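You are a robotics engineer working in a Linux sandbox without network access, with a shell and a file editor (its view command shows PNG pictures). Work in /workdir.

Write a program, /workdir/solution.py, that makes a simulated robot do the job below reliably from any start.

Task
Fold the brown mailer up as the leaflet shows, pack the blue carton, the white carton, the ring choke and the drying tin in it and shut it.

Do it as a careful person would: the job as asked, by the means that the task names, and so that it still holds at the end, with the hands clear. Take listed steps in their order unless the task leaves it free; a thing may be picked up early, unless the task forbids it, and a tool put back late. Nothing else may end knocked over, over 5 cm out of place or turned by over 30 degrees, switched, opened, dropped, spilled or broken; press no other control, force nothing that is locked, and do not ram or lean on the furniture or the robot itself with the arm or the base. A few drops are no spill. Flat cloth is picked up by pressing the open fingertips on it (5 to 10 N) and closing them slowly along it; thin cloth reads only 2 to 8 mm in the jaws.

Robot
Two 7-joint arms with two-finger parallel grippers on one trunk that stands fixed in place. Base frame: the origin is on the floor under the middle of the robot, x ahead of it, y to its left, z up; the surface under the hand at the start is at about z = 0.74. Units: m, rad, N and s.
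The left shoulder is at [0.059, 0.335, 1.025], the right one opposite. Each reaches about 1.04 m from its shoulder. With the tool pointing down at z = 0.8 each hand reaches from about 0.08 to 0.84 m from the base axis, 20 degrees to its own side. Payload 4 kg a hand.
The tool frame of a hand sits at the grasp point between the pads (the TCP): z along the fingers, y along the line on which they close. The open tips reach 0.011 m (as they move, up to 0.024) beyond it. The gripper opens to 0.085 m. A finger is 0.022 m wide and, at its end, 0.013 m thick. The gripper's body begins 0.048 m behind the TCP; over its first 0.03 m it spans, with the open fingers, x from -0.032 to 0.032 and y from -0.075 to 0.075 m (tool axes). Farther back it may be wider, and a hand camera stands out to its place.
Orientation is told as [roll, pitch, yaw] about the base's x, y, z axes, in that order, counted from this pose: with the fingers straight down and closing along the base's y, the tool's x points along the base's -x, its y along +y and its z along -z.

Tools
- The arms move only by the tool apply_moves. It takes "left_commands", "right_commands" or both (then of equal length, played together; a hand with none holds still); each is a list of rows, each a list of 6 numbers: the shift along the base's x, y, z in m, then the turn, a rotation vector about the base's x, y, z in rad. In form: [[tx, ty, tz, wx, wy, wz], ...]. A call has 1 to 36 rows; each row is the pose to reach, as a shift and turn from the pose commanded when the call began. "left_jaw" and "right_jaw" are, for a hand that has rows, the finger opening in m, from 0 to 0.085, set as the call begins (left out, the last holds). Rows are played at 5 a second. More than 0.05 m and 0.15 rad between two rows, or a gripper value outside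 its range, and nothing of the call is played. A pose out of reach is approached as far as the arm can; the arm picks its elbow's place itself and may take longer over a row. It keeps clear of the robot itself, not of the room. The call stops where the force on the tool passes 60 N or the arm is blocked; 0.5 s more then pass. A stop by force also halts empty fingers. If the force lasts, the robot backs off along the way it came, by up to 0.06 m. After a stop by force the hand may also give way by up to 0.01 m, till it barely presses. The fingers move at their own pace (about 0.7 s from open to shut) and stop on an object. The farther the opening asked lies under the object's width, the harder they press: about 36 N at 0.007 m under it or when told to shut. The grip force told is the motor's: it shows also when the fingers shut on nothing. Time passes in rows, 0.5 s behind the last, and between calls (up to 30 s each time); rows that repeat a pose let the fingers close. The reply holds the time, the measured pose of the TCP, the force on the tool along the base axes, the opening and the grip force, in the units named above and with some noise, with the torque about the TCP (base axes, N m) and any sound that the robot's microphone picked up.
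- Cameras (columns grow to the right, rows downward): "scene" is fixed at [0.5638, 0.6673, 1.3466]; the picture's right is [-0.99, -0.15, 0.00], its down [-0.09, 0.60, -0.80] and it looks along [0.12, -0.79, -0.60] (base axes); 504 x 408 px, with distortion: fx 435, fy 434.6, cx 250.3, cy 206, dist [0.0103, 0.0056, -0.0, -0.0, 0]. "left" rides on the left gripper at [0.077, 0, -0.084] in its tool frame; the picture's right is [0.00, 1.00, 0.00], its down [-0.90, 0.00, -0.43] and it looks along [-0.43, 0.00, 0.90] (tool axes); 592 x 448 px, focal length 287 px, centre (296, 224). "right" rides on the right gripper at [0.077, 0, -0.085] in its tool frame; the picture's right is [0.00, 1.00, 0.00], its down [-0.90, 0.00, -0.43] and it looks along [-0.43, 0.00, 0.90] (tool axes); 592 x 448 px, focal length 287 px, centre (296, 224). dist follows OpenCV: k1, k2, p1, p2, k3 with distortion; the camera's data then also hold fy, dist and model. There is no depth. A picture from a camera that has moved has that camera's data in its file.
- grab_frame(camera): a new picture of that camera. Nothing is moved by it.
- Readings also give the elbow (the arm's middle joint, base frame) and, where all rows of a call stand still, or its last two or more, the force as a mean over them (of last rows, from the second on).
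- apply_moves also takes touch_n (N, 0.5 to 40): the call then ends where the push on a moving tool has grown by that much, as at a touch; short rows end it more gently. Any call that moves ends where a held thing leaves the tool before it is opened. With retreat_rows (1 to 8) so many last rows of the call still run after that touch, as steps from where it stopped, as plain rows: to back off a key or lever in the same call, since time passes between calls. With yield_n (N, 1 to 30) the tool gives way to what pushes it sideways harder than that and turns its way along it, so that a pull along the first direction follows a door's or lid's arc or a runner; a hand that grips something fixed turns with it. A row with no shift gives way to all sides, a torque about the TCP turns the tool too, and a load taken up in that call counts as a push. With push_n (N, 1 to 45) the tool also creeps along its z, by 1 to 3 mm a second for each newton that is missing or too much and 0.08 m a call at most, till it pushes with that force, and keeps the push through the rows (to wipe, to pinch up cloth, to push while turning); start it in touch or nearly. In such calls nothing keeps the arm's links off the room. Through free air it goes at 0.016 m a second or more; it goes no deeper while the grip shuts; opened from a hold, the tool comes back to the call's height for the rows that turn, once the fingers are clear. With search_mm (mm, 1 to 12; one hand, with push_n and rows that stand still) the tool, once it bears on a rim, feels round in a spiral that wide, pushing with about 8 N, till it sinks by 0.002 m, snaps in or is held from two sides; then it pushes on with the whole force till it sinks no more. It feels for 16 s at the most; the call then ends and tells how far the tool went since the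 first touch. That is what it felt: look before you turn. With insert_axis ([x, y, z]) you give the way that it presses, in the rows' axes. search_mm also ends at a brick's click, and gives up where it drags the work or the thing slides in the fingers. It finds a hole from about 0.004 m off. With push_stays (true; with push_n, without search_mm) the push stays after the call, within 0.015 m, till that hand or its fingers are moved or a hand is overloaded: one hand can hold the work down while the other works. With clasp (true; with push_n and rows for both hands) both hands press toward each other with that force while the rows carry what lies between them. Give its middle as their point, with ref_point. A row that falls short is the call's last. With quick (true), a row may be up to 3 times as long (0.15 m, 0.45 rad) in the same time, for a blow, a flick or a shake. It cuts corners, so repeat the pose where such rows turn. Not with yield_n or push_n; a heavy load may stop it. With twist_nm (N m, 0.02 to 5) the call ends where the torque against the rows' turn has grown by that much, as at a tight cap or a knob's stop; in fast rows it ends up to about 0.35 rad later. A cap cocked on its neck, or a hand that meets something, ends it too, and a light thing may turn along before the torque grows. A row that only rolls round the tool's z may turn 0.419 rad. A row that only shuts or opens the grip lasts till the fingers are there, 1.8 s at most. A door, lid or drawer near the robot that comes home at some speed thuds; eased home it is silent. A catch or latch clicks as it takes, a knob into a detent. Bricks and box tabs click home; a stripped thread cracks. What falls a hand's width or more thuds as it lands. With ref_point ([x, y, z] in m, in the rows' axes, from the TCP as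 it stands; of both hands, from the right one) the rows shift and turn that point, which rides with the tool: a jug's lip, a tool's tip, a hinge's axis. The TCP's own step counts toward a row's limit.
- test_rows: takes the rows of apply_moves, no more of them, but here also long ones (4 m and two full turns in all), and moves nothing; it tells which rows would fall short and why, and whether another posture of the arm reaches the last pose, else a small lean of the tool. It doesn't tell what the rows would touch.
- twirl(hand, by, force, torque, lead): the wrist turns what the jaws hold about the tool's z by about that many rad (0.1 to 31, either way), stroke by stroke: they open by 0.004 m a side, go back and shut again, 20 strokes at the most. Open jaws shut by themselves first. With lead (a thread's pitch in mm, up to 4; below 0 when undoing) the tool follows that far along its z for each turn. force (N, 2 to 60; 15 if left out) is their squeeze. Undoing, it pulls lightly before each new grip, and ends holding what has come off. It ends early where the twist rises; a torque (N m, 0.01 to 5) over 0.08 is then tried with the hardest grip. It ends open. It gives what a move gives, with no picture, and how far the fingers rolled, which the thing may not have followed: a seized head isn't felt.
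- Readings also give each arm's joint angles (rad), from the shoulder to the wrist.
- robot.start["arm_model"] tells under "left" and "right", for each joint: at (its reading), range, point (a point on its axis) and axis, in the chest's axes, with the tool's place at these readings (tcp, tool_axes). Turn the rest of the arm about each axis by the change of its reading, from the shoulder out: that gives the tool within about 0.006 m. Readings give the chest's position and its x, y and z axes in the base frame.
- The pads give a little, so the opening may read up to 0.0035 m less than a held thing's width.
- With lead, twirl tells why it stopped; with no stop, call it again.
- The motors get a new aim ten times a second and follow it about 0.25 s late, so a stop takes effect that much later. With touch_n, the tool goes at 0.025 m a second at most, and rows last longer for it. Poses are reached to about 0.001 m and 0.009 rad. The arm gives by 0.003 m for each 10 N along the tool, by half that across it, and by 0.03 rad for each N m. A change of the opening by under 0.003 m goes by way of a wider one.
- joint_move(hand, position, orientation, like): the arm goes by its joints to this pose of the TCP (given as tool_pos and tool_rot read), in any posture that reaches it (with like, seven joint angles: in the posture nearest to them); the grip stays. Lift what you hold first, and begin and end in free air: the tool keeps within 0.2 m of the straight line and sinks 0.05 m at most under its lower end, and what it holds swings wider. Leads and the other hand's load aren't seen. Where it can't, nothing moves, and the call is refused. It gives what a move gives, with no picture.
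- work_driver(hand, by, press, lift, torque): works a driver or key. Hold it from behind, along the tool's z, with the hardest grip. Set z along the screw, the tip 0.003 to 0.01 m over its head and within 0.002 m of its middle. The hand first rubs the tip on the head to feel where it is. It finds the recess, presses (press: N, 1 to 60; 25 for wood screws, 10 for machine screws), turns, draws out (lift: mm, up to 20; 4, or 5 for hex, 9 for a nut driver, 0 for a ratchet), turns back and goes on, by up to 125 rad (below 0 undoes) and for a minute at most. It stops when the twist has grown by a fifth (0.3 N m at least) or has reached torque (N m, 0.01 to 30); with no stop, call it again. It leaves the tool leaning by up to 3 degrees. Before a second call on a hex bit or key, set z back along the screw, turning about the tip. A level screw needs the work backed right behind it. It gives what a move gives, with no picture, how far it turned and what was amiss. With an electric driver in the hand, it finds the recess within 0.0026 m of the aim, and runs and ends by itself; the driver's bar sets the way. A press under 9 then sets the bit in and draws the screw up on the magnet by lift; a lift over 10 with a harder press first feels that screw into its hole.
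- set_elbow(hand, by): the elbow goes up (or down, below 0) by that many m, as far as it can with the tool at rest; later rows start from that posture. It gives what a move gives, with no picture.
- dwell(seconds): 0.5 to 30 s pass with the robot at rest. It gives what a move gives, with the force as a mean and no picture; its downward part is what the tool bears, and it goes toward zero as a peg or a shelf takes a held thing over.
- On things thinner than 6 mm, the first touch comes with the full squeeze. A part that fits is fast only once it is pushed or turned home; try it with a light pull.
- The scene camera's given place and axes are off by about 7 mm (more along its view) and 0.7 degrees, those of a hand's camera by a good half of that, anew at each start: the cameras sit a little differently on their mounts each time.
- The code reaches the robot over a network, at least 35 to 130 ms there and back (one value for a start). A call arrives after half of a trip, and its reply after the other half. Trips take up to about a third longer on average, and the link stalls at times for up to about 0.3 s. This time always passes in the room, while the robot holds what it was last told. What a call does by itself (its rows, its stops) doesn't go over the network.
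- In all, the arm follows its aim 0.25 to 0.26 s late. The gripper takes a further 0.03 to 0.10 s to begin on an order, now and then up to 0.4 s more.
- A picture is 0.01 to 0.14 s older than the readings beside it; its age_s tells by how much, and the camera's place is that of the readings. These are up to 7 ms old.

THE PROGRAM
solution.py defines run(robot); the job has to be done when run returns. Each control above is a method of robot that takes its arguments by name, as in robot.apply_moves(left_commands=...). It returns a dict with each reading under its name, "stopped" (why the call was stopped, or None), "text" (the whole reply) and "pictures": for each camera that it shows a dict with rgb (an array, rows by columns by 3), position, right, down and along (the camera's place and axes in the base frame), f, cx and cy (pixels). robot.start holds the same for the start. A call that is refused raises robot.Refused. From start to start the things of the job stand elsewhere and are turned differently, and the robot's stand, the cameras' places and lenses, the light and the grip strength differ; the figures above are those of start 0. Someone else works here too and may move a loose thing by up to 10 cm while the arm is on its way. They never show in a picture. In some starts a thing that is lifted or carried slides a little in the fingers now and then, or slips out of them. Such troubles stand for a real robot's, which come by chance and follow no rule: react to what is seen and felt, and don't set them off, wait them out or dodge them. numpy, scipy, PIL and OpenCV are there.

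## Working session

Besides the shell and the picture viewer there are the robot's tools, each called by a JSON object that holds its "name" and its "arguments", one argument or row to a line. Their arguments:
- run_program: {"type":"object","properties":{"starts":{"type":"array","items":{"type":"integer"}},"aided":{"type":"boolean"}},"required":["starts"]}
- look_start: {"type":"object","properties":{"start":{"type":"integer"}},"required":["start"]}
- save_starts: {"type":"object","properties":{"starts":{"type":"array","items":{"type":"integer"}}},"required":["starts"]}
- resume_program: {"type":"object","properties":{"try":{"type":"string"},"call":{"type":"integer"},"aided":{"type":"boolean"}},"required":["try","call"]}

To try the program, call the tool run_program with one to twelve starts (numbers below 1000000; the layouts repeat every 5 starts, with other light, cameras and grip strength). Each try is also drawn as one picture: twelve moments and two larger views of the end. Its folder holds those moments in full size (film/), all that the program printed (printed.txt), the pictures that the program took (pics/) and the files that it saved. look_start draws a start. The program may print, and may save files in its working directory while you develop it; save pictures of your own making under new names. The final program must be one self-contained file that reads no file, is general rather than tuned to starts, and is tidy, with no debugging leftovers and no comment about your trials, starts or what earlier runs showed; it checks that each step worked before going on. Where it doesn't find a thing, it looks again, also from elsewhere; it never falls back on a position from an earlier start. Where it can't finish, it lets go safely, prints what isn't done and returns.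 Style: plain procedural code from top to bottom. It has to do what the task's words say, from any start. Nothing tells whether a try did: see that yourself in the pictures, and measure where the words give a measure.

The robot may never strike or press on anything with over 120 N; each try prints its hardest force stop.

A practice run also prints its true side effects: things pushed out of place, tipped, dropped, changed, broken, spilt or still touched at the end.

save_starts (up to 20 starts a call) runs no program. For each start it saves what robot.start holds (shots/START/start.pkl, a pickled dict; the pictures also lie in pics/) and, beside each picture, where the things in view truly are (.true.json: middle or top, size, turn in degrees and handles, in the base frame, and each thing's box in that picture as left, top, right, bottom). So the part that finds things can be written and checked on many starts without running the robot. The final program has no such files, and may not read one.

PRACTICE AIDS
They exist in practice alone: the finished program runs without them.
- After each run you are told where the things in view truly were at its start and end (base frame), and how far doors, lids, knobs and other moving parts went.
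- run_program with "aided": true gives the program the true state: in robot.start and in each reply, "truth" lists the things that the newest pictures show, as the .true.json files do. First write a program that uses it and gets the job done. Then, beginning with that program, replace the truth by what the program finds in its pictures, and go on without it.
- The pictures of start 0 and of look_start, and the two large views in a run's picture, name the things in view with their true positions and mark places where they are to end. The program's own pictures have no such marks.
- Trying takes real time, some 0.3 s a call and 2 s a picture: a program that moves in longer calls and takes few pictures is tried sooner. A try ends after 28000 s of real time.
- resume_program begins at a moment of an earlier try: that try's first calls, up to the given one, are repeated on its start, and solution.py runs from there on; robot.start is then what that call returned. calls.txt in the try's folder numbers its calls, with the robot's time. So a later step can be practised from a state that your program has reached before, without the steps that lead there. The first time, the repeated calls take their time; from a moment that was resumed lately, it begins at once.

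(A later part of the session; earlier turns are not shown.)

```bash
cd /workdir; cat src/50_fold.py src/60_pack.py
```

```text
# ------------------------------------------------------- front and back wall

OVERHANG_U = -72        # where the table's edge lies under the blank while it is tipped


def slide_blank(blank, goal):
    """Press a fingertip of each hand on a side panel and slide the blank along the table."""
    def press(frame, z):
        return {side: [frame @ tips((0, side * 185, z), side, back=15, opening=30)] for side in HAND}

    move_both(press(blank, 25), jaws={1: 30, -1: 30})
    move_both(press(blank, 1), step=6)
    move_both(press(between(blank, goal, 1.15), 1), step=3, rest=1)
    move_both(press(goal, 25))


def align_blank():
    """Bring the blank square to the table's edge, with its front wall sticking out over it."""
    for _ in range(7):
        goal = work_frame()
        if abs(KNOWN['x'] - goal[0, 3]) < 4 and abs(KNOWN['y']) < 10 and abs(KNOWN['yaw']) < 1.5:
            return
        slide_blank(mailer_frame(), goal)
        KNOWN.update(x=goal[0, 3], y=0, yaw=0)
        look_around({})
        clear_space()
    raise Trouble('the blank does not come to lie at the edge')


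def fold_back_wall():
    """Tip the blank over the table's edge, take the lid between the left fingers and swing it over."""
    def hold(u, z):
        return blank @ tips((u, 0, z + 9), -1, back=55, opening=50)

    def lid(angle, v=80, hinge=BACK_HINGE, out=90):
        lag = turn('y', max(0, angle - 115) * 0.7, (187, 0, 1.5))
        return blank @ turn('y', -angle, hinge) @ lag @ tips((187, v, 1.5), 1, out=out, spin=180, opening=20)

    align_blank()
    blank, edge, wall = mailer_frame(), (KNOWN['edge'] - KNOWN['x'], 0, 0), KNOWN['back wall']
    beside = blank @ tips((100, 230, 200), 1, out=30, spin=90)
    if wall < 25:
        go(-1, hold(-60, 60), hold(-108, 20), jaw=50)
        go(1, beside, lid(35 + wall / 2, 175, edge, 80), lid(20 + wall / 2, 175, edge, 80), jaw=50)
        go(-1, *[blank @ turn('y', -a, edge) @ np.linalg.inv(blank) @ hold(-108, 3) for a in (0, 8, 16, 25)], step=6, rest=1)
        note('tipped', -1)
        go(1, lid(20 + wall / 2, 120, edge, 80), lid(20 + wall / 2, 80, edge), step=20)
        set_jaw(1, 20)
        go(-1, hold(-108, 20), hold(-60, 50), hold(-10, 40), step=15)
    else:       # folded before, so the lid is off the table already
        go(1, beside, lid(wall, 175), lid(wall, 80), jaw=50, step=25)
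        set_jaw(1, 20)
        go(-1, hold(-60, 60), hold(-10, 40), jaw=50)
    go(-1, hold(-10, 20), hold(-10, -3), step=6, rest=3)
    note('held', 1, -1)
    go(1, *[lid(x) for x in np.linspace(max(50, wall), 143, 12)], step=14, rest=3)
    note('lid', 1, -1)
    wait(15)
    go(1, *[lid(a) for a in (130, 115, 100, 85, 80)], step=15)
    go(1, lid(80, 190), jaw=50)
    go(-1, hold(-10, 20), hold(-40, 50), blank @ tips((-60, -150, 110), -1, out=20, spin=45))


def fold_front_wall():
    """Hold the bottom down and lift the overhanging front wall from below."""
    def hold(u, z):
        return blank @ tips((u, 12, z + 4), -1, out=20, spin=90)

    def push(angle):
        return blank @ against(wall_frame(-1, angle), 38, -18, side=1, back=np.interp(angle, (20, 90), (65, 55)))

    if abs(KNOWN['x'] - work_frame()[0, 3]) > 10:
        align_blank()
    blank = mailer_frame()
    start = shift(0, 0, -22) @ push(0)
    go(1, blank @ tips((-120, 120, 90), 1, back=15), blank @ tips((-145, 40, 40), 1, back=45), shift(-40, 0, 0) @ start, jaw=0)
    go(-1, shift(0, -40, 0) @ hold(-25, 90), hold(-25, 12), jaw=0)
    go(-1, hold(-25, -7), step=4, rest=3)
    note('hold', -1)
    go(1, start, step=15)
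    for a, b in ((0, 40), (40, 85)):
        go(1, *[push(x) for x in np.linspace(a, b, 6)], step=8, rest=3)
        note(f'front {b}', 1, -1)
    go(1, push(60), push(38), step=15)
    go(-1, hold(-25, 8), hold(15, 8), hold(15, -7), step=8, rest=3)
    note('hold', 1, -1)
    for a, b in ((45, 85), (85, 135)):
        go(1, *[push(x) for x in np.linspace(a, b, 6)], step=8, rest=3)
        note(f'front {b}', 1, -1)
    wait(15)
    go(1, *[push(a) for a in (120, 100, 80, 60)], shift(-30, 0, 30) @ push(60), step=15)
    go(-1, shift(0, -40, 0) @ hold(15, 90))
    go(1, blank @ tips((-120, 120, 110), 1, back=15))


# ------------------------------------------------------- ears and side walls

# The angle at which a crease comes to rest, and the least that will do.
EAR = 88, 70


def wall_grip(side, wall, v, height=24, out=25, opening=0):
    """Tool pose that pinches the front wall, the fingertips height above its crease."""
    return turn('y', wall - 90, FRONT_HINGE) @ tips((-59, v, 1.5 + height), side, out=out, spin=90, opening=opening)


def pinch_front_wall(blank, side, wall):
    grip = blank @ wall_grip(side, wall, side * 20)
    go(side, blank @ tips((-50, side * 90, 130), side, out=20, spin=90), grip @ shift(0, 0, -60), jaw=30)
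    go(side, grip, step=15)
    pinch(side, 'front wall')
    note('pinched', side)
    go(side, shift(0, 0, -3) @ grip, step=3, rest=3)
    note('pressed', side)


def fold_ear(blank, end, side, wall):
    """Push one ear round with a fingertip, well past square because it springs back."""
    def push(angle):
        radius, height = np.interp(angle, (30, 100), (43, 31)), np.interp(angle, (30, 100), (17, 26))
        leaning = wall if end < 0 else np.interp(angle, (90, 130), (wall, min(wall, 64)))      # the push tilts the free wall
        return blank @ against(ear_frame(end, side, leaning, angle), radius, -height * side * end, side=side, out=50, back=15 * (end > 0), spin=180)

    start = shift(10 * end, 0, 0) @ push(0)
    go(side, shift(0, side * 70, 50) @ start, shift(0, side * 40, 0) @ start, jaw=0)
    go(side, start, step=20)
    for a, b in ((0, 90), (90, 162)):
        go(side, *[push(x) for x in np.linspace(a, b, 7)], step=10, rest=3)
        note(f'ear {b}', side, -side)
    wait(3)
    go(side, *[push(x) for x in (145, 125, 105, 90, 75, 65)], shift(0, side * 50, 20) @ push(65), step=20)
    note('ear done')


def fold_ears(side):
    box = mailer_frame()
    pinch_front_wall(box, -side, KNOWN['front wall'])
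    for end, name in ENDS.items():
        if KNOWN[f'{HAND[side]} {name} ear'] < EAR[1]:
            fold_ear(box, end, side, KNOWN[f'{name} wall'])
    release_front_wall(-side)


def hold_front_wall_upright(box, side):
    pinch_front_wall(box, side, KNOWN['front wall'])
    go(side, box @ shift(0, 0, -4) @ wall_grip(side, 88, side * 20), step=5, rest=3)


def crease_side(side):
    """Rock the blank in the other hand, slip a finger under the side flap and bend it up."""
    def push(angle):
        return blank @ against(side_frame(side, angle), 98, 0, side=side, out=50, spin=90)

    blank = mailer_frame()
    hold_front_wall_upright(blank, -side)
    held = STATE['aim'][-side]
    under = blank @ tips((0, side * 205, 13), side, out=50, spin=90)
    go(side, shift(0, side * 45, 90) @ under, shift(0, side * 40, 0) @ under, jaw=0)
    go(-side, blank @ turn('x', side * 10, (0, -side * 98, 0)) @ np.linalg.inv(blank) @ shift(0, 0, 3) @ held, step=8, rest=3)
    note('rocked', -side)
    go(side, under, step=15)
    go(-side, held, step=8, rest=3)
    note('flat', side, -side)
    go(side, *[push(a) for a in range(15, 106, 10)], step=15, rest=3)
    note('creased', side, -side)
    go(side, *[push(a) for a in (90, 70, 50, 35)], shift(0, side * 40, 10) @ push(35), step=25)
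    release_front_wall(-side)


def ear_corner(wall):
    """How far from the middle and how high an ear's top corner is when its wall stands at this angle."""
    return np.array([59 + 54 * cos(wall) - 30 * sin(wall), 1.5 + 54 * sin(wall) + 30 * cos(wall)])


def hold_walls_upright(box, side):
    """Press a finger on the corner of each ear and close: that draws the front and back walls in.

    The other hand's camera checks them; tell whether both stand square.
    """
    def lay(part, lift):
        """The hand's pose and opening when the walls have come this part of their way."""
        (back, high), (front, low) = (ear_corner(KNOWN[wall] + part * (87 - KNOWN[wall])) for wall in ('back wall', 'front wall'))
        tilt = turn('y', np.degrees((low - high) / (back + front)))
        pose = shift((back - front) / 2, 0, (high + low) / 2 + lift) @ tilt @ tips((0, side * 87, 10), side, out=86, spin=90, opening=back + front - inset)
        return box @ pose, back + front - inset

    inset = max(ear_corner(KNOWN['back wall'])[0] + ear_corner(KNOWN['front wall'])[0] - 85, 9)
    pose, opening = lay(0, 0)
    go(side, shift(0, side * 60, 60) @ pose, shift(0, 0, 8) @ pose, jaw=opening)
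    go(side, shift(0, 0, -2) @ pose, step=3, rest=2)
    bear_down(side, 11, most=9)
    note('borne', side)
    lift = (STATE['aim'][side] - pose)[2, 3]
    for part in 0.25, 0.5, 0.75, 1:
        pose, opening = lay(part, lift)
        go(side, pose, step=3, jaw=opening, rest=2)
        note(f'ears {opening:.0f}', side)
    spread = {'x': 2, 'y': 1, 'yaw': 0.5, 'front wall': 8, 'back wall': 8}
    seen = fit_mailer([take_view(-side)], {**KNOWN, 'front wall': 86, 'back wall': 86}, spread, (8, 8, 4, 4, 4, 2, 2, 2))
    note(f"seen {seen['back wall']:.1f} {seen['front wall']:.1f} {seen['x']:.1f} {seen['y']:.1f} {seen['yaw']:.1f}", side)
    return all(84.5 < seen[wall] < 92 for wall in ('front wall', 'back wall'))


def roll_side(box, side, again):
    """Raise the outer wall, roll the inner wall over it with one finger and pinch the two together."""
    def straddle(v, z, out, opening=45):
        """The tip of the inner finger's pad is at v, z."""
        middle = 0, side * (v + opening / 2 * cos(out)), z - opening / 2 * sin(out)
        return box @ tips(middle, side, out=out, back=20, spin=180, opening=opening)

    if again:       # the inner wall already points inward
        way = (175, 110, 50), (150, 78, 48), (134, 75, 48), (118, 75, 48), (100, 80, 45), (85, 82, 40), (70, 78, 30), (61, 70, 20)
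    else:
        way = (225, 82, 50), (187, 55, 50), (167, 75, 50), (144, 88, 50), (118, 96, 48), (92, 97, 45), (74, 92, 38), (63, 79, 25)
    way = [straddle(*point) for point in (*way, (59, 63, 15), (58, 50, 8), (58, 34, 0), (60, 13, 0))]
    go(side, *way[:2], jaw=45)
    go(side, *way[2:6], step=12)
    go(side, *way[6:], step=8, rest=2)
    note('rolled', side, -side)
    # A firm squeeze brings the tabs over their slots; a light one lets the pad drag them down.
    for v, z, opening in (71, 13, 32), (79, 13, 23), (85, 14, 16), (91, 15, 8):
        go(side, straddle(v, z, 0, opening), step=3, jaw=opening, rest=3)
    note('close', side, -side)
    set_jaw(side, 1)
    note('firm', side, -side)
    set_jaw(side, 8)
    go(side, straddle(91, 7, 0, 8), step=2, rest=4)
    note('drag', side, -side)
    go(side, straddle(91, 13, 0, 8), jaw=24, rest=3)
    go(side, straddle(60, 13, 0), step=15, jaw=45, rest=1)
    note('open', side, -side)
    go(side, *[straddle(*point) for point in ((58, 50, 8), (59, 79, 15), (70, 110, 25))], step=15)


def press_side(box, side):
    """Press on the rolled wall to drive its tabs home; tell whether it stands firm."""
    def press(z):
        return box @ tips((0, side * 93, z), side, back=20, spin=180)

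    go(side, press(125))
    set_jaw(side, 0)
    go(side, press(70), step=15)
    go(side, press(47), step=2.5, rest=5)
    note('press', side, -side)
    firm = reading(side, 'force')[2] > 12 and bear_down(side, 35, most=8)
    note('borne', side, -side)
    go(side, press(125))
    return firm


def lock_side(side):
    """Roll a side wall over its ears till the tabs click, while the other hand keeps the front and back walls upright."""
    box, hand = mailer_frame(), HAND[side]
    first = KNOWN[f'{HAND[-side]} outer wall'] < 80
    if not first:
        hold_front_wall_upright(box, -side)
    elif not hold_walls_upright(box, -side):
        rise(-side, 12)
        raise Trouble('the front and back walls do not stand square')
    clicks = STATE['clicks']
    for _ in range(3):
        roll_side(box, side, side in STATE['rolled'])
        STATE['rolled'].add(side)
        if not press_side(box, side) or STATE['clicks'] > clicks:
            break
    go(side, box @ tips((0, side * 240, 175), side, back=20, spin=180))
    if first:
        rise(-side, 12)
        withdraw(-side, 70)
    else:
        release_front_wall(-side)
    move({-side: [watch_pose(-side)]})
    take_posture(side, watch_pose(side), WATCH_POSTURE)


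def release_front_wall(side):
    set_jaw(side, 30)
    withdraw(side, 80)
# ----------------------------------------------------------------- packing

# Where in the box (u, v) each item is set down, and how far the hand leans back there to keep off the lid.
BERTHS = {'blue carton': (4, -25, 12), 'white carton': (4, 25, 12), 'ring choke': (-18, 0, 8), 'drying tin': (28, 0, 22)}
ANY_LEAN = 0, 15, -15, -30, -45         # below 0 the camera is on the upper side of the hand
# What the card and the hands sweep over while the mailer is folded: from u, to u, and half the width.
CARD_ZONES = (-127, 125, 160), (-70, 70, 232), (125, 295, 146)
HAND_ZONES = (-130, 60, 290), (60, 120, 240), (120, 240, 190)


def obstacles_around(name, place):
    """Points of the mailer and of the other items that stand up near this place."""
    solids = mailer_panels(KNOWN) + [item_corners(other, at) for other, at in {**PLACES, **PACKED}.items() if other != name]
    points = np.vstack([(part * solid[:, None] + (1 - part) * solid).reshape(-1, 3) for solid in solids for part in np.arange(0, 0.55, 0.1)])
    points = points[(points[:, 2] > KNOWN['table'] + 5) & (np.linalg.norm(points[:, :2] - place[:2], axis=1) < 250)]
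    return np.vstack([np.unique(points // 4, axis=0) * 4 + 2, (0, 0, 0)])


def clearance(pose, opening, obstacles):
    """About how near the hand in this pose comes to the obstacles."""
    tip = finger_length(opening)
    root = tip - np.interp(opening, (0, 45, 85), (25, 34, 44))
    parts = np.array([((-11, opening / 2, root), (11, opening / 2 + 14, tip)),
                      ((-20, 0, -80), (20, np.interp(opening, (0, 45, 85), (41, 61, 80)), root)),
                      ((-58, 0, -165), (95, 46, -78)), ((-42, 0, -330), (42, 42, -165))])
    points = carried(np.linalg.inv(pose), obstacles)[:, None]
    points[..., 1] = abs(points[..., 1])
    return np.linalg.norm(np.maximum(np.maximum(parts[:, 0] - points, points - parts[:, 1]), 0), axis=2).min()


def in_reach(side, pose):
    wrist = carried(pose, (0, 0, -311)) - (59, side * 335, 1025)
    return max(np.linalg.norm(wrist), np.linalg.norm(wrist + (0, 0, 120))) < 715 and -15 < spin_of(side, pose) < 314


def choose_grip(name, place, leans, lengthwise=False):
    """The handiest way to take an item: the side, the tool's pose in the item's frame and the width; or None."""
    length, width, _ = SIZES[name]
    turns = [(angle, width) for angle in range(0, 360, 15 if length == width else 180)]
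    turns += [(90, length), (270, length)] if lengthwise and length != width else []
    obstacles = obstacles_around(name, place)
    options = []
    for side, (angle, span), lean in itertools.product(HAND, turns, leans):
        grip = turn('z', angle) @ tips((0, 0, 8), side, back=lean, opening=span)
        pose = item_frame(place) @ grip
        if side * place[1] > -80 and in_reach(side, pose):
            room = min(clearance(pose, span + 16, obstacles), 12)
            if room > 1:
                cost = abs(spin_of(side, pose) - 20) / 10 + abs(lean) - 3 * room - side * place[1] / 10
                options.append((cost, side, grip, span))
    return min(options, key=lambda option: option[0])[1:] if options else None


def holds(side, width):
    return -7.5 < gap(side) - width < 4.5


def pick(name, leans, lengthwise=False):
    """Look at an item from close by and take it; return what choose_grip does."""
    choice = choose_grip(name, PLACES[name], leans, lengthwise)
    if not choice:
        raise Trouble(f'no hand can get at the {name}')
    side, grip, width = choice
    x, y, yaw = PLACES[name]
    hover = item_frame(PLACES[name]) @ grip @ shift(0, 0, -105)
    go(side, *route(side, hover, 125), hover, jaw=85, rest=2)
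    if sight_items([take_view(side)], [name]) or math.dist((x, y), PLACES[name][:2]) > 25:
        raise Trouble(f'the {name} is not where it was')
    turned = (PLACES[name][2] - yaw + 90) % 180 - 90 if 'carton' in name else 0
    PLACES[name] = *PLACES[name][:2], yaw + turned
    pose = item_frame(PLACES[name]) @ grip
    go(side, pose @ shift(0, 0, -40), jaw=width + 16, rest=1)
    if move({side: [pose]}, step=5, rest=1, touch_n=8):
        raise Trouble(f'a finger met something on its way to the {name}')
    go(side, pose, jaw=width - 10, rest=3)
    note('picked ' + name, side)
    if not holds(side, width):
        raise Trouble(f'the fingers missed the {name}')
    return choice


def deliver(name, side, width, goal):
    """Carry the held item low over the table and set it down; if it does not get there, bring it back."""
    origin = STATE['aim'][side]
    for target in goal, origin:
        why = move({side: route(side, target, 43)}, step=25)
        if not holds(side, width):
            raise Trouble(f'the {name} slipped out of the fingers')
        if not why:
            move({side: [shift(0, 0, -4) @ target]}, step=4, touch_n=6)
            if (measured(side) - target)[2, 3] < 28:
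                break
    note('down', side)
    held = holds(side, width)
    set_jaw(side, width + 6)
    rise(side, 90)
    if target is origin or not held:
        raise Trouble(f'the {name} did not get to its place')


def work_frame():
    return flat_pose(KNOWN['edge'] - OVERHANG_U, 0, 0)


def in_the_way(name, place):
    """Whether an item lies where the card or the hands are going to pass."""
    goal = mailer_frame() if KNOWN['front wall'] > 20 else work_frame()
    zones = [(between(mailer_frame(), goal, part), zone) for part in (0, 0.5, 1) for zone in CARD_ZONES]
    for frame, (low, high, half) in zones + [(goal, zone) for zone in HAND_ZONES]:
        u, v, _ = carried(np.linalg.inv(frame), item_corners(name, place)).T
        if ((low < u) & (u < high) & (abs(v) < half)).any():
            return True
    return False


def can_be_packed(name, place):
    return choose_grip(name, place, [BERTHS[name][2]]) is not None


def free_place(name, side, grip, width):
    """The nearest place out of the way where this hand can put the item and from where it can be packed."""
    x, y, yaw = PLACES[name]
    spots = [(KNOWN['edge'] + a, side * b) for a in range(60, 280, 20) for b in range(220, 440, 20)]
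    spin = spin_of(side, STATE['aim'][side])
    yaws = [yaw + side * twist for twist in (0, 30, -30, 60, -60, 90, -90) if -15 < spin + twist < 314]
    if 'carton' in name:        # best turned as it is going to lie in the box
        yaws.sort(key=lambda angle: abs(sin(angle - side * 25)))
    for spot in sorted(spots, key=lambda spot: math.dist(spot, (x, y))):
        if all(math.dist(spot, place[:2]) > 95 for other, place in PLACES.items() if other != name):
            for place in [(*spot, angle) for angle in yaws]:
                near = [(spot[0] + a, spot[1] + b, place[2]) for a in (-12, 12) for b in (-12, 12)]
                pose = item_frame(place) @ grip
                if (in_reach(side, pose) and not any(in_the_way(name, at) for at in near)
                        and clearance(pose, width + 6, obstacles_around(name, place)) > 8
                        and can_be_packed(name, (spot[0] + 20, *place[1:]))):
                    return place
    return x, y, yaw


def put_aside(name):
    side, grip, width = pick(name, ANY_LEAN, lengthwise=True)
    place = free_place(name, side, grip, width)
    deliver(name, side, width, item_frame(place) @ grip)
    PLACES[name] = place


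def clear_space():
    for name in list(PLACES):
        if in_the_way(name, PLACES[name]):
            put_aside(name)


def put_in_box(name):
    if not can_be_packed(name, PLACES[name]):
        put_aside(name)
    u, v, lean = BERTHS[name]
    side, _, width = pick(name, [lean])
    berth = mailer_frame() @ shift(u, v, 3)
    deliver(name, side, width, berth @ tips((0, 0, 8), side, back=lean, opening=width))
    PLACES[name] = *berth[:2, 3], KNOWN['yaw']
    if v:
        push_aside(name, side)
    return side


def hold_box(box, side, force):
    """Press the box to the table with two spread fingertips on a side wall."""
    def press(z):
        return box @ tips((-14, side * 103, z), side, out=26, spin=270, opening=50)

    go(side, shift(0, side * 70, 0) @ press(110), press(72), jaw=50)
    go(side, press(58), step=4, rest=2)
    if not bear_down(side, force):
        raise Trouble(f'the {HAND[side]} hand found no wall to hold the box by')
    note('holding', side)


def release_box(side):
    rise(side, 60)
    go(side, shift(0, side * 70, 0) @ STATE['aim'][side], watch_pose(side))


def push_aside(name, side):
    """Push a carton toward its side wall with a fingertip; that leaves the middle for the round items."""
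    def finger(v, z):
        return box @ tips((min(u + 3, 15), toward * v, z), side, back=12)

    box, toward = mailer_frame(), np.sign(BERTHS[name][1])
    u, v, _ = carried(np.linalg.inv(box), item_corners(name, PLACES[name])).T
    u, start = u.mean(), (toward * v).min() - 21
    hold_box(box, -side, 12)
    go(side, finger(start, 90), finger(start, 40), jaw=0, rest=1)
    if move({side: [finger(start, 9)]}, step=5, touch_n=8):
        raise Trouble(f'a finger met something beside the {name}')
    move({side: [finger(26, 9)]}, step=6, rest=1)
    note('pushed', side)
    go(side, finger(20, 12), finger(10, 90))
    release_box(-side)
    PLACES[name] = *carried(box, (u, toward * 56, 0))[:2], PLACES[name][2]


def pack_item(name):
    """Put an item in the box and see that it leaves room for the lid's flaps and for the other items."""
    side, toward = 1 if PLACES[name][1] > KNOWN['y'] else -1, np.sign(BERTHS[name][1])
    for last in False, False, True:
        if not in_box(PLACES[name]):
            side = put_in_box(name)
        view = view_into_box(side)
        if misfit([view], KNOWN) > 0.25:
            look_at_mailer({})
        sight_items([view], [name], 0.6)
        if not in_box(PLACES[name]):
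            raise Trouble(f'the {name} is not in the box')
        u, v, _ = carried(np.linalg.inv(mailer_frame()), item_corners(name, PLACES[name])).T
        blocks_middle = toward and (toward * v).min() < 28
        if last or not (blocks_middle or u.min() < -50 or abs(v).max() > 84):
            break
        if choose_grip(name, PLACES[name], ANY_LEAN, lengthwise=True):
            put_aside(name)
        elif blocks_middle and (toward * v).min() > -25:
            go(side, *route(side, above_box(side), 110))
            push_aside(name, side)
    PACKED[name] = PLACES.pop(name)
```

```bash
cd /workdir; cat src/70_shut.py src/80_job.py
```

```text
# ---------------------------------------------------------------- shutting

def lid_grip(side, along, v):
    """Tool pose that pinches the upright lid from above, the fingertips along mm from its crease."""
    return tips((lid_frame(0) @ (along, v, 0, 1))[:3], side, out=12, spin=90)


def fold_wing(side):
    """One hand holds the top of the lid while a finger of the other pushes the wing round."""
    def push(angle):
        return box @ against(wing_frame(side, angle, lid_frame(0)), 35, -70 * side, side=side, out=65, spin=180)

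    box = mailer_frame()
    grip = box @ lid_grip(-side, LID - 7, side * 40)
    go(side, box @ tips((20, side * 250, 150), side, out=40, spin=140), jaw=0)
    go(-side, box @ tips((-10, -side * 120, 260), -side, out=12, spin=90), grip @ shift(0, 0, -80), jaw=50)
    go(-side, grip, step=20)
    pinch(-side, 'lid')
    go(-side, shift(0, 0, -2.5) @ grip, step=3, rest=2)
    note('pinched', -side)
    start = shift(12, 0, 0) @ push(0)
    go(side, shift(0, side * 55, 10) @ start, start, step=25)
    for a, b in ((0, 90), (90, 157)):
        go(side, *[push(x) for x in np.linspace(a, b, 7)], step=10, rest=3)
        note(f'wing {b}', side, -side)
    wait(3)
    go(side, *[push(x) for x in (135, 115, 95, 75, 60)], shift(0, side * 60, 10) @ push(60), step=20)
    set_jaw(-side, 30)
    withdraw(-side, 80)
    go(-side, box @ tips((-10, -side * 150, 260), -side, out=12, spin=90))


def crease_tuck(box, side):
    """Pinch the tuck, keep the lid upright with it and bend it over."""
    def grip(lid, tuck):
        crease = (lid_frame(0) @ (LID, 0, 0, 1))[:3]
        swing = lid_frame(lid) @ np.linalg.inv(lid_frame(0)) @ turn('y', -tuck, crease)
        return box @ swing @ lid_grip(side, LID + 11, 0)

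    lid, tuck = KNOWN['lid'], KNOWN['tuck']
    go(side, box @ tips((-10, side * 150, 270), side, out=12, spin=90), grip(lid, tuck) @ shift(0, 0, -65), jaw=50)
    go(side, grip(lid, tuck), step=15)
    pinch(side, 'tuck')
    go(side, *[grip(a, tuck) for a in np.arange(lid, 0, -10)], *[grip(0, a) for a in np.linspace(tuck, 105, 12)], step=15, rest=2)
    note('tuck', side, -side)
    go(side, *[grip(0, a) for a in (90, 72, 55)], step=15)
    set_jaw(side, 30)
    withdraw(side, 65)
    note('tuck free')


def close_lid(box, side):
    """Push the lid half shut with one finger, turn the tuck in with the other and press the lid home."""
    def on_lid(lid, depth, lean, opening=48):
        """The far fingertip on the lid, depth mm behind the tuck's crease; lean is against the lid."""
        middle = lid_frame(lid) @ (LID - depth + opening / 2 * sin(lean), 10 * side, opening / 2 * cos(lean) - 1.5, 1)
        return box @ tips(middle[:3], side, back=lid - 1 - lean, spin=90, opening=opening)

    def cradle(lid, tuck, radius=39, opening=48):
        """The same, with the near fingertip on the tuck."""
        lean = np.degrees(np.arccos((radius * sin(tuck) - 1.5 * cos(tuck) + 1.5) / opening))
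        return on_lid(lid, opening * sin(lean) - radius * cos(tuck) - 1.5 * sin(tuck), lean)

    def lead(path, step=6, jaw=None):
        go(side, *path, step=step, jaw=jaw, rest=2)
        note('led', side, -side)
        if np.linalg.norm(reading(side, 'force')) > 9:
            raise Trouble('the lid does not follow the fingers')

    go(side, shift(-15, 0, 0) @ on_lid(0, -65, 0, 75), on_lid(-4, -50, 0, 75), jaw=75)
    go(side, on_lid(-4, 15, 0, 75), step=15)
    lead([on_lid(a, 15, 1.2 * a, 75) for a in range(0, 51, 10)], step=12)
    lead([cradle(50, 50)], jaw=48)
    lead([cradle(50, a) for a in (60, 70, 80)])
    lead([cradle(50, a) for a in (90, 100, 110, 117)])
    lead([cradle(a, 117) for a in (55, 60, 64, 68)])
    lead([on_lid(70, 44, 50), on_lid(75, 42, 65), on_lid(80, 40, 79)])
    go(side, *[on_lid(a, 40, a - 1) for a in (85, 90, 95)], step=5, rest=2)
    note('shut', side, -side)
    wait(5)
    rise(side, 60)
    note('off')


def shut_lid():
    box = mailer_frame()
    hold_box(box, 1, 28)
    if KNOWN['tuck'] < 45 and KNOWN['lid'] + KNOWN['tuck'] < 90:
        crease_tuck(box, -1)
    close_lid(box, -1)
    release_box(1)
# ----------------------------------------------------------------- the job

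def begin(robot):
    STATE.update(robot=robot, reply=robot.start, clicks=0, last=1, mat={}, rolled=set(), locked=set())
    STATE['aim'] = {side: measured(side) for side in HAND}
    KNOWN.update(dict.fromkeys(CREASES + [(side, name) for side in HAND for name in MOUNT_ERRORS], 0.0))
    KNOWN.update(x=600.0, y=0.0, yaw=0.0, table=740.0)
    PLACES.clear()
    PACKED.clear()


def survey():
    """Find the blank, measure the cameras' mounts and the table against it, and find the items."""
    for side in HAND:
        take_posture(side, survey_pose(side), SURVEY_POSTURE)
    views = views_from(survey_pose, jaw=85)
    if not search_mailer(views) and not search_mailer(views_from(far_pose)):
        raise Trouble('the blank is nowhere to be seen')
    views += views_from(watch_pose, WATCH_POSTURE)
    near = views_from(lambda side: mailer_frame() @ tips((90, side * 130, 125), side, back=10, spin=180))
    move_both({side: [watch_pose(side)] for side in HAND})
    mounts = {(side, name): size for side in HAND for name, size in MOUNT_ERRORS.items()}
    known = fit_mailer(views + near, KNOWN, {'table': 20, **mounts}, (8, 8, 4, 4, 2, 2))
    if misfit(views + near, known) > 0.15:
        raise Trouble('the views of the blank do not agree')
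    KNOWN.update(known)
    KNOWN['edge'] = find_edge(views)
    find_items(sight_items(views, SIZES))


def look_around(expected):
    """Measure the mailer, and note any loose item that shows somewhere new."""
    views = look_at_mailer(expected)
    sight_items(views, list(PLACES), 0.8)


def let_go():
    """Open the fingers and draw the hands back from whatever they touch; the one that holds the work goes last."""
    STATE['aim'] = {side: measured(side) for side in HAND}
    for side in STATE['last'], -STATE['last']:
        pose = STATE['aim'][side]
        if pose[2, 3] < KNOWN['table'] + 280 and not np.allclose(pose, watch_pose(side), atol=20):
            move({side: [pose]}, jaws={side: min(gap(side) + 30, 85)}, rest=3)
            move({side: [pose @ shift(0, 0, -80)]}, step=12)
            move({side: way_out(side, STATE['aim'][side], 150, [220])}, step=25)
            take_posture(side, watch_pose(side), WATCH_POSTURE)


def list_steps():
    """The steps in order: name, function, argument, and for each crease its angle afterwards and the least that will do."""
    steps = [('fold up the back wall', fold_back_wall, (), {'back wall': (77, 68), 'lid': (1, -90)}),
             ('fold up the front wall', fold_front_wall, (), {'front wall': (73, 64)})]
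    for side, hand in HAND.items():
        steps.append((f'fold in the {hand} ears', fold_ears, [side], {f'{hand} front ear': EAR, f'{hand} back ear': EAR}))
    for side, hand in reversed(HAND.items()):
        steps.append((f'raise the {hand} wall', crease_side, [side],
                      {f'{hand} outer wall': (45, 28), f'{hand} wall top': (3, -90), f'{hand} inner wall': (1, -90)}))
        steps.append((f'lock the {hand} wall', lock_side, [side],
                      {f'{hand} outer wall': (89.5, 80), f'{hand} wall top': (92, 0), f'{hand} inner wall': (88, 0),
                       f'{hand} front ear': (89.5, 0), f'{hand} back ear': (89.5, 0), 'front wall': (88, 0), 'back wall': (88, 0)}))
    steps += [(f'pack the {name}', pack_item, [name], {}) for name in SIZES]
    steps += [(f'fold in the {hand} wing', fold_wing, [side], {f'{hand} wing': (88, 80)}) for side, hand in reversed(HAND.items())]
    return steps + [('shut the lid', shut_lid, (), {'lid': (90, 84), 'tuck': (89, 60)})]


def do_step(action, arguments, creases, again):
    expected = {name: usual for name, (usual, _) in creases.items()}
    if again:
        let_go()
        look_around(expected)
        find_items(list(PLACES))
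    if action not in (pack_item, fold_wing, shut_lid):
        clear_space()
    action(*arguments)
    look_around(expected)
    for name, (_, least) in creases.items():
        if KNOWN[name] < least:
            raise Trouble(f'the {name} stands at {KNOWN[name]:.0f} degrees')
    if action is lock_side:
        KNOWN.update(expected)
        STATE['locked'].update(name for name in expected if name.startswith(('left', 'right')))


def run(robot):
    begin(robot)
    steps = [('find the things', survey, (), None)] + list_steps()
    for number, (name, action, arguments, creases) in enumerate(steps):
        for attempt in range(5):
            try:
                if creases is None:
                    action()
                else:
                    do_step(action, arguments, creases, attempt)
                break
            except Trouble as trouble:
                print(f'Trying to {name}: {trouble}.')
        else:
            with contextlib.suppress(Trouble):
                let_go()
            print('Not done:', ', '.join(step[0] for step in steps[number:]) + '.')
            return
    print('The mailer is folded, packed and shut.')
```

```bash
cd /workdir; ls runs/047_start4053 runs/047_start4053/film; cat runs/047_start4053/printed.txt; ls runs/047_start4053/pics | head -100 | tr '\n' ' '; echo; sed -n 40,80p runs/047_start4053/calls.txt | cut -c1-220
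```

```text
runs/047_start4053:
calls.txt
film
film.png
pics
printed.txt
solution.py

runs/047_start4053/film:
00_0s.png
01_28s.png
02_71s.png
03_98s.png
04_162s.png
05_214s.png
06_306s.png
07_383s.png
08_527s.png
09_651s.png
10_853s.png
11_941s.png
Trying to fold up the back wall: the back wall stands at 1 degrees.
The mailer is folded, packed and shut.
000_left.json 000_left.png 000_right.json 000_right.png 000_scene.json 000_scene.png 004_left.json 004_left.png 006_right.json 006_right.png 011_left.json 011_left.png 012_right.json 012_right.png 015_left.json 015_left.png 016_right.json 016_right.png 021_right.json 021_right.png 038_left.json 038_left.png 039_right.json 039_right.png 048_left.json 048_left.png 049_right.json 049_right.png 071_left.json 071_left.png 072_right.json 072_right.png 079_left.json 079_left.png 080_right.json 080_right.png 083_left.json 083_left.png 084_right.json 084_right.png 092_left.json 092_left.png 093_right.json 093_right.png 114_left.json 114_left.png 115_right.json 115_right.png 134_left.json 134_left.png 135_right.json 135_right.png 158_left.json 158_left.png 159_right.json 159_right.png 185_left.json 185_left.png 186_right.json 186_right.png 208_left.json 208_left.png 209_right.json 209_right.png 217_right.json 217_right.png 246_left.json 246_left.png 248_right.json 248_right.png 264_left.json 264_left.png 265_right.json 265_right.png 298_left.json 298_left.png 299_right.json 299_right.png 301_right.json 301_right.png 320_right.json 320_right.png 324_left.json 324_left.png 325_right.json 325_right.png 327_left.json 327_left.png 336_left.json 336_left.png 357_left.json 357_left.png 364_left.json 364_left.png 365_right.json 365_right.png 367_left.json 367_left.png 376_left.json 376_left.png 
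40 87.3 s apply_moves
41 91.1 s apply_moves
42 92.8 s apply_moves
43 94.5 s apply_moves
44 97.7 s apply_moves
45 100.6 s apply_moves
46 107.1 s apply_moves
47 122.7 s dwell
48 125.9 s apply_moves
49 127.1 s apply_moves
50 130.5 s apply_moves
51 133.1 s apply_moves
52 135.2 s joint_move
53 136.4 s dwell
54 136.5 s grab_frame
55 136.7 s grab_frame
56 140.0 s apply_moves
57 142.1 s apply_moves
58 142.9 s apply_moves
59 144.8 s joint_move
60 146.1 s apply_moves
61 146.2 s grab_frame
62 146.3 s grab_frame
63 152.5 s apply_moves
64 152.6 s grab_frame
65 152.8 s grab_frame
66 157.0 s apply_moves
67 160.4 s apply_moves
68 161.9 s apply_moves
69 164.3 s apply_moves
70 165.2 s apply_moves
71 169.1 s apply_moves
72 169.2 s grab_frame
73 169.3 s grab_frame
74 175.6 s apply_moves
75 179.4 s apply_moves
76 182.7 s apply_moves
77 184.4 s apply_moves
78 186.0 s apply_moves
79 189.2 s apply_moves
80 192.1 s apply_moves
```

```bash
cd /workdir; ls dev; cat dev/x10.py; cat dev/mk2.sh dev/final.sh dev/res.py dev/off.py dev/ed.py
```

```text
col.py
dry.py
e1.py
e2.py
e3.py
e4.py
e5.py
e6.py
e7.py
ed.py
edge.py
final.sh
g1.py
hooks.py
it0.py
it1.py
it2.py
it3.py
j7.py
kin.py
last.sh
lib.py
lk.py
lk2.py
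log.sh
mk.sh
mk2.sh
mont.py
off.py
post.py
res.py
rv.py
t.py
v1.py
vis.py
x0.py
x1.py
x10.py
x2.py
x3.py
x4.py
x5.py
x6.py
x7.py
x8.py
x9.py

import json as _json
NAMES = {'front wall': 'FW', 'back wall': 'BW', 'lid': 'L', 'tuck': 'TF'}
for _h in ('left', 'right'):
    for _p, _s in (('front ear', 'FE'), ('back ear', 'BE'), ('outer wall', 'OW'), ('wall top', 'WT'), ('inner wall', 'IW'), ('wing', 'LW')): NAMES[f'{_h} {_p}'] = _h[0].upper() + _s
RECORD = []; STEPS = []; FRESH = {}; LASTP = {}
_take_view = take_view
def take_view(side):
    v = _take_view(side); FRESH.update(TR)
    RECORD.append(dict(call=STATE['robot'].n, side=side, truth=dict(TR), known={str(k): float(x) for k, x in KNOWN.items()}, places={k: list(map(float, p)) for k, p in PLACES.items()}, packed={k: list(map(float, p)) for k, p in PACKED.items()}, mat={k: list(map(float, p)) for k, p in STATE['mat'].items()}))
    if 'DRY' not in globals(): _json.dump(RECORD, open('record.json', 'w'))
    return v
_look = look_at_mailer
def look_at_mailer(expected):
    FRESH.clear(); V = _look(expected); t = FRESH.get('brown mailer')
    e = np.round([KNOWN['x'] - t['centre'][0] * 1000, KNOWN['y'] - t['centre'][1] * 1000, KNOWN['yaw'] - t['yaw'] - 90], 1) if t else ''
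    print(f"LOOK [{STATE['robot'].n}] {STATE['reply']['time']:.0f}s q={misfit(V, KNOWN):.2f} ({KNOWN['x']:.0f},{KNOWN['y']:.0f},{KNOWN['yaw']:.1f}) {e}", ' '.join(f"{s}={KNOWN[n]:.0f}" + (f"({FRESH[s]['now']:.0f})" if s in FRESH else '') for n, s in NAMES.items() if n in expected or (n in ('front wall', 'back wall') and KNOWN[n]) or (s in FRESH and abs(FRESH[s]['now'] - KNOWN[n]) > 9)))
    STATE['B'] = mailer_frame()
    return V
_spot = spot_item
def spot_item(view, name):
    match, place = _spot(view, name)
    if match > 0.55:
        t = FRESH.get(name); e = np.round([place[0] - t['centre'][0] * 1000, place[1] - t['centre'][1] * 1000, ((place[2] - t['yaw'] + 90) % 180 - 90) * ('carton' in name)], 1) if t else ''
        print(f"  see [{STATE['robot'].n}] {name} {match:.2f} {np.round(place).astype(int).tolist()} {e}", *([f"tilt {t['tilt']} z {t['foot_top_z']}"] if t and (t['tilt'] or t['foot_top_z'][0] > 0.745) else []))
    return match, place
_survey = survey
def survey():
    _survey(); print('SURVEY', {k: round(float(KNOWN[k]), 1) for k in ('x', 'y', 'yaw', 'table', 'edge')})
_do = do_step
def do_step(action, arguments, creases, again):
    STEPS.append(dict(call=STATE['robot'].n, name=action.__name__, args=list(arguments), again=again, state=repr(({k: float(x) for k, x in KNOWN.items()}, {k: tuple(map(float, p)) for k, p in PLACES.items()}, {k: tuple(map(float, p)) for k, p in PACKED.items()}, {k: list(map(float, p)) for k, p in STATE['mat'].items()}, STATE['locked']))))
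    if 'DRY' not in globals(): _json.dump(STEPS, open('steps.json', 'w'))
    print(f"STEP [{STATE['robot'].n}] {action.__name__} {arguments} {again}"); _do(action, arguments, creases, again)
#!/bin/bash
# usage: mk2.sh experiment.py  -> solution.py = src parts + hooks + experiment
cd /workdir; (for f in src/[1-8]*.py; do cat $f; echo; echo; done; cat dev/hooks.py "$@") > solution.py
python3 -m py_compile solution.py
#!/bin/bash
# final.sh -> clean solution.py (no hooks, no notes)
cd /workdir; python3 - <<'P'
import glob,re
parts=[open(f).read().strip('\n') for f in sorted(glob.glob('src/[1-8]*.py'))]
s=open('src/00_head.py').read()+'\n'+'\n\n\n'.join(parts)+'\n'
s=re.sub(r'^ *note\(.*\n','',s,flags=re.M)
open('solution.py','w').write(s); compile(s,'solution.py','exec')
P
grep -n "note\|truth\|open(" solution.py; wc solution.py
"""res.py runs/DIR call [nsteps] [extra.py] -> solution.py that resumes at the STEP that began at this call."""
import sys, json, os, subprocess
d,call=sys.argv[1],int(sys.argv[2]); n=int(sys.argv[3]) if len(sys.argv)>3 else 99
if os.path.exists(d+'/steps.json'):
    s=next(s for s in json.load(open(d+'/steps.json')) if s['call']==call)
else:
    R=json.load(open(d+'/record.json')); r=next(r for r in R if r['call']>call) if any(r['call']>call for r in R) else R[-1]
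    s=dict(name=os.environ['STEP'],args=eval(os.environ['ARGS']),state=repr(({(eval(k) if k[0]=='(' else k):v for k,v in r['known'].items()},{k:tuple(v) for k,v in r['places'].items()},{}, {}, set())))
open('/tmp/res.py','w').write(f'''
def survey():
    k, p, q, mat, locked = {s['state']}
    KNOWN.update(k); PLACES.update(p); PACKED.update(q); STATE['mat'].update(mat); STATE['locked'].update(locked); STATE['B'] = mailer_frame(); look_at_mailer({{}})
_steps = list_steps
def list_steps():
    S = _steps(); i = next(i for i, s in enumerate(S) if s[1].__name__ == {s['name']!r} and list(s[2]) == {s['args']!r})
    return S[i:i + {n}]
''')
subprocess.run(['dev/mk2.sh','dev/x10.py','/tmp/res.py']+sys.argv[4:])
"""helpers for offline vision tests"""
import sys, json, time, numpy as np, cv2, pickle, glob, os
sys.path.insert(0,'/workdir'); sys.path.insert(0,'/workdir/dev')
import types
m=types.ModuleType('m'); exec(compile('\n\n'.join(open(f).read() for f in sorted(glob.glob('/workdir/src/[1-8]*.py'))),'src','exec'),m.__dict__)
from vis import load
class Player:
    def __init__(s): s.start=pickle.load(open('/workdir/shots/0/start.pkl','rb')); s.next=None
    def grab_frame(s,camera): return {'pictures':{camera:s.next}}
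P=Player()
def reset(): m.begin(P)
def view(f):
    P.next=load(f); v=m.take_view(1 if 'left' in f else -1); v['rgb']=P.next['rgb']; v['file']=f; return v
def overlay(views,solids,known=None,masks=None,out='/workdir/pics/a.png',cols=3,scale=1):
    ims=[]
    for i,v in enumerate(views):
        im=v['rgb'].copy(); S=m.silhouette(v,solids[i] if isinstance(solids,tuple) else solids,known[i] if isinstance(known,tuple) else known or m.KNOWN)
        if masks is not None: im[np.isnan(masks[i])]=im[np.isnan(masks[i])]//2+np.uint8([0,0,90])
        cs,_=cv2.findContours(S,cv2.RETR_LIST,cv2.CHAIN_APPROX_NONE); cv2.drawContours(im,cs,-1,(255,0,0),1); ims.append(im[::-1,::-1])
    while len(ims)%cols: ims.append(ims[0]*0)
    im=np.vstack([np.hstack(ims[i:i+cols]) for i in range(0,len(ims),cols)])
    cv2.imwrite(out,cv2.resize(im,None,fx=scale,fy=scale,interpolation=cv2.INTER_AREA)[...,::-1])
def edit(f,*pairs):
    s=open(f).read()
    for a,b in pairs:
        assert s.count(a)>=1,(f,a)
        s=s.replace(a,b)
    open(f,'w').write(s)
def replace_def(f,name,text):
    import re
    s=open(f).read(); a=s.index(f'def {name}('); m=re.search(r'\n\n\n\S',s[a:]); b=a+m.start()+1 if m else len(s)
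    open(f,'w').write(s[:a]+text.strip('\n')+'\n'+s[b:] if text else s[:a]+s[b+2:])
```

```bash
cd /workdir; cat dev/hooks.py; cat dev/mont.py; d=runs/047_start4053; python3 dev/mont.py 2 0.9 $d/pics/048_left.png $d/pics/049_right.png $d/pics/071_left.png $d/pics/072_right.png
```

```text
# ---- dev hooks
import builtins
LOG = []
def print(*a): LOG.append(' '.join(str(x) for x in a))
def short(n): return ''.join(w[0] for w in n[13:].split()).upper()
TR = {}; SHOW = ''
def absorb(r):
    if 'truth' in r:
        TR.clear()
        for t in r['truth']: TR[short(t['name']) if 'now' in t else t['name']] = t
def ang(n): return TR[n]['now'] if n in TR else None
def true_frame():
    t = TR['brown mailer']; return flat_pose(t['centre'][0] * 1000, t['centre'][1] * 1000, t['yaw'] + 90)
def note(tag='', *sides):
    r = STATE['reply']; absorb(r); B = STATE.get('B', np.eye(4)); m = TR.get('brown mailer')
    s = f"[{STATE['robot'].n}] {r['time']:.0f}s {tag}"
    for side in sides:
        p = (np.linalg.inv(B) @ measured(side) @ shift(0, 0, finger_length(gap(side))))[:3, 3]
        h = HAND[side]; F = r[h + '_force']
        s += f" | {h[0]} {np.round(p).astype(int).tolist()} F{np.round(F, 1).tolist()} w{gap(side):.1f} e{r[h + '_elbow'][1]:.2f}"
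    s += ' | ' + ' '.join(sorted(f"{k}={t['now']:.1f}" for k, t in TR.items() if 'now' in t and abs(t['now']) > 1.5 and (k.startswith(tuple(x for x in SHOW if x != 'L')) or k in SHOW or not SHOW)))
    if m: s += f" M{[round(c * 1000) for c in m['centre']]} y{m['yaw'] + 90:.0f} t{m['tilt']}"
    print(s)
def snap(*cams):
    for c in cams:
        r = STATE['robot'].grab_frame(camera=c); absorb(r)
        if 'truth' in r: STATE['reply'] = dict(STATE['reply'], truth=r['truth'])
BASEKEYS = {'stopped', 'text', 'time', 'truth', 'pictures', 'chest position', 'chest axes', 'arm_model'} | {h + '_' + k for h in ('left', 'right') for k in ('tool_pos', 'tool_rot', 'force', 'torque', 'gripper_width', 'grasp_force', 'joint angles', 'elbow', 'mean force')}
class Spy:
    def __init__(s, robot): s.r = robot; s.start = robot.start; s.Refused = robot.Refused; s.n = 0
    def __getattr__(s, name):
        def f(**k):
            r = getattr(s.r, name)(**k); s.n += 1; absorb(r)
            odd = [f'{a}: {str(v)[:90]}' for a, v in r.items() if a not in BASEKEYS and not any(x in a for x in ('allow a turn', 'so far', 'mean force', 'stopped in', 'still pressing', 'taken'))]
            odd += [l[:100] for l in r.get('text', '').split('\n') if any(w in l.lower() for w in ('click', 'sound', 'thud', 'heard', 'crack'))]
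            if odd or r.get('stopped'): print(f'   !{s.n}', name, (r.get('stopped') or '')[:130], *odd)
            if 'right_elbow' in r and name != 'grab_frame':
                if (r['right_elbow'][1] < -0.52 and 'right_commands' in k) or name == 'set_elbow': print(f'   !{s.n}', name, r['right_elbow'])
                for h in ('left', 'right'):
                    q = np.array(r[h + '_joint angles']); m = np.minimum(q - [-3.054, -2.199, -3.054, 0.035, -3.054, -2.042, -3.054], [3.054, 2.199, 3.054, 2.531, 3.054, 2.042, 3.054] - q)
                    if m.min() < 0.04 and h + '_commands' in k: print(f'   !{s.n} limit', h, m.argmin() + 1)
            return r
        return f
_run = run
def run(robot):
    try:
        robot = Spy(robot); absorb(robot.start); main(robot)
    except Exception as e:
        import traceback; print(traceback.format_exc()[-900:])
    finally:
        open('log.txt', 'w').write('\n'.join(LOG) + '\n')
        builtins.print('\n'.join(l[:110] for l in LOG if l.startswith(('Trying', 'Not done', 'The mailer', 'Traceback', 'MOVED')))[-900:])
def main(robot): _run(robot)
import sys
from PIL import Image, ImageDraw
def mont(files,out,cols=3,scale=1.0,rot=True):
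    ims=[]
    for f in files:
        im=Image.open(f).convert('RGB')
        if rot and ('left' in f.split('/')[-1] or 'right' in f.split('/')[-1]): im=im.rotate(180)
        if scale!=1: im=im.resize((int(im.width*scale),int(im.height*scale)),Image.LANCZOS)
        ImageDraw.Draw(im).text((3,3),f.split('/')[-1],fill=(255,0,255)); ims.append(im)
    w=max(i.width for i in ims);h=max(i.height for i in ims)
    o=Image.new('RGB',(w*min(cols,len(ims)),h*((len(ims)+cols-1)//cols)))
    for k,i in enumerate(ims): o.paste(i,(k%cols*w,k//cols*h))
    o.save(out)
if __name__=='__main__':
    mont(sys.argv[3:],'/workdir/pics/a.png',int(sys.argv[1]),float(sys.argv[2]))
```

View /workdir/pics/a.png

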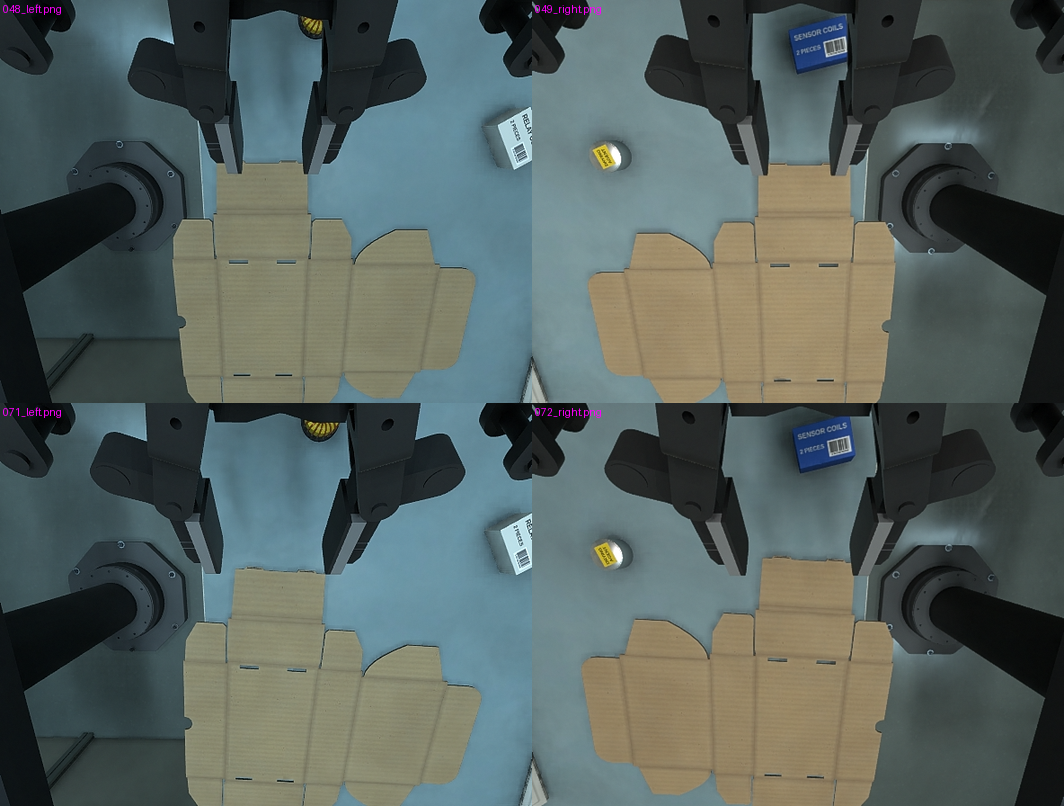

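```bash
cd /workdir; d=runs/047_start7056; cat $d/printed.txt; python3 dev/mont.py 2 0.8 $d/pics/130_left.png $d/pics/131_right.png $d/pics/158_left.png $d/pics/159_right.png $d/pics/207_left.png $d/pics/208_right.png; ls $d/pics/*.png | tr '\n' ' ' | sed 's#runs/047_start7056/pics/##g' | cut -c1-900
```

```text
Trying to raise the right wall: the right outer wall stands at -6 degrees.
Trying to raise the right wall: the right outer wall stands at -3 degrees.
Trying to pack the blue carton: the blue carton slipped out of the fingers.
The mailer is folded, packed and shut.
000_left.png 000_right.png 000_scene.png 005_left.png 006_right.png 011_left.png 012_right.png 014_left.png 015_right.png 021_left.png 033_left.png 052_left.png 053_right.png 061_left.png 062_right.png 084_left.png 085_right.png 106_left.png 107_right.png 130_left.png 131_right.png 158_left.png 159_right.png 179_left.png 180_right.png 182_left.png 183_right.png 185_left.png 186_right.png 207_left.png 208_right.png 210_left.png 211_right.png 214_left.png 215_right.png 235_left.png 236_right.png 246_right.png 276_left.png 277_right.png 293_left.png 294_right.png 328_left.png 329_right.png 332_right.png 343_left.png 344_right.png 346_left.png 347_right.png 351_right.png 371_right.png 374_left.png 375_right.png 377_left.png 399_left.png 402_left.png 403_right.png 405_left.png 414_left.png 417_left.png 418_right.png 421_right.png 430_right.png 433_left.png 434_right.png 450_left.png 451_right
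```

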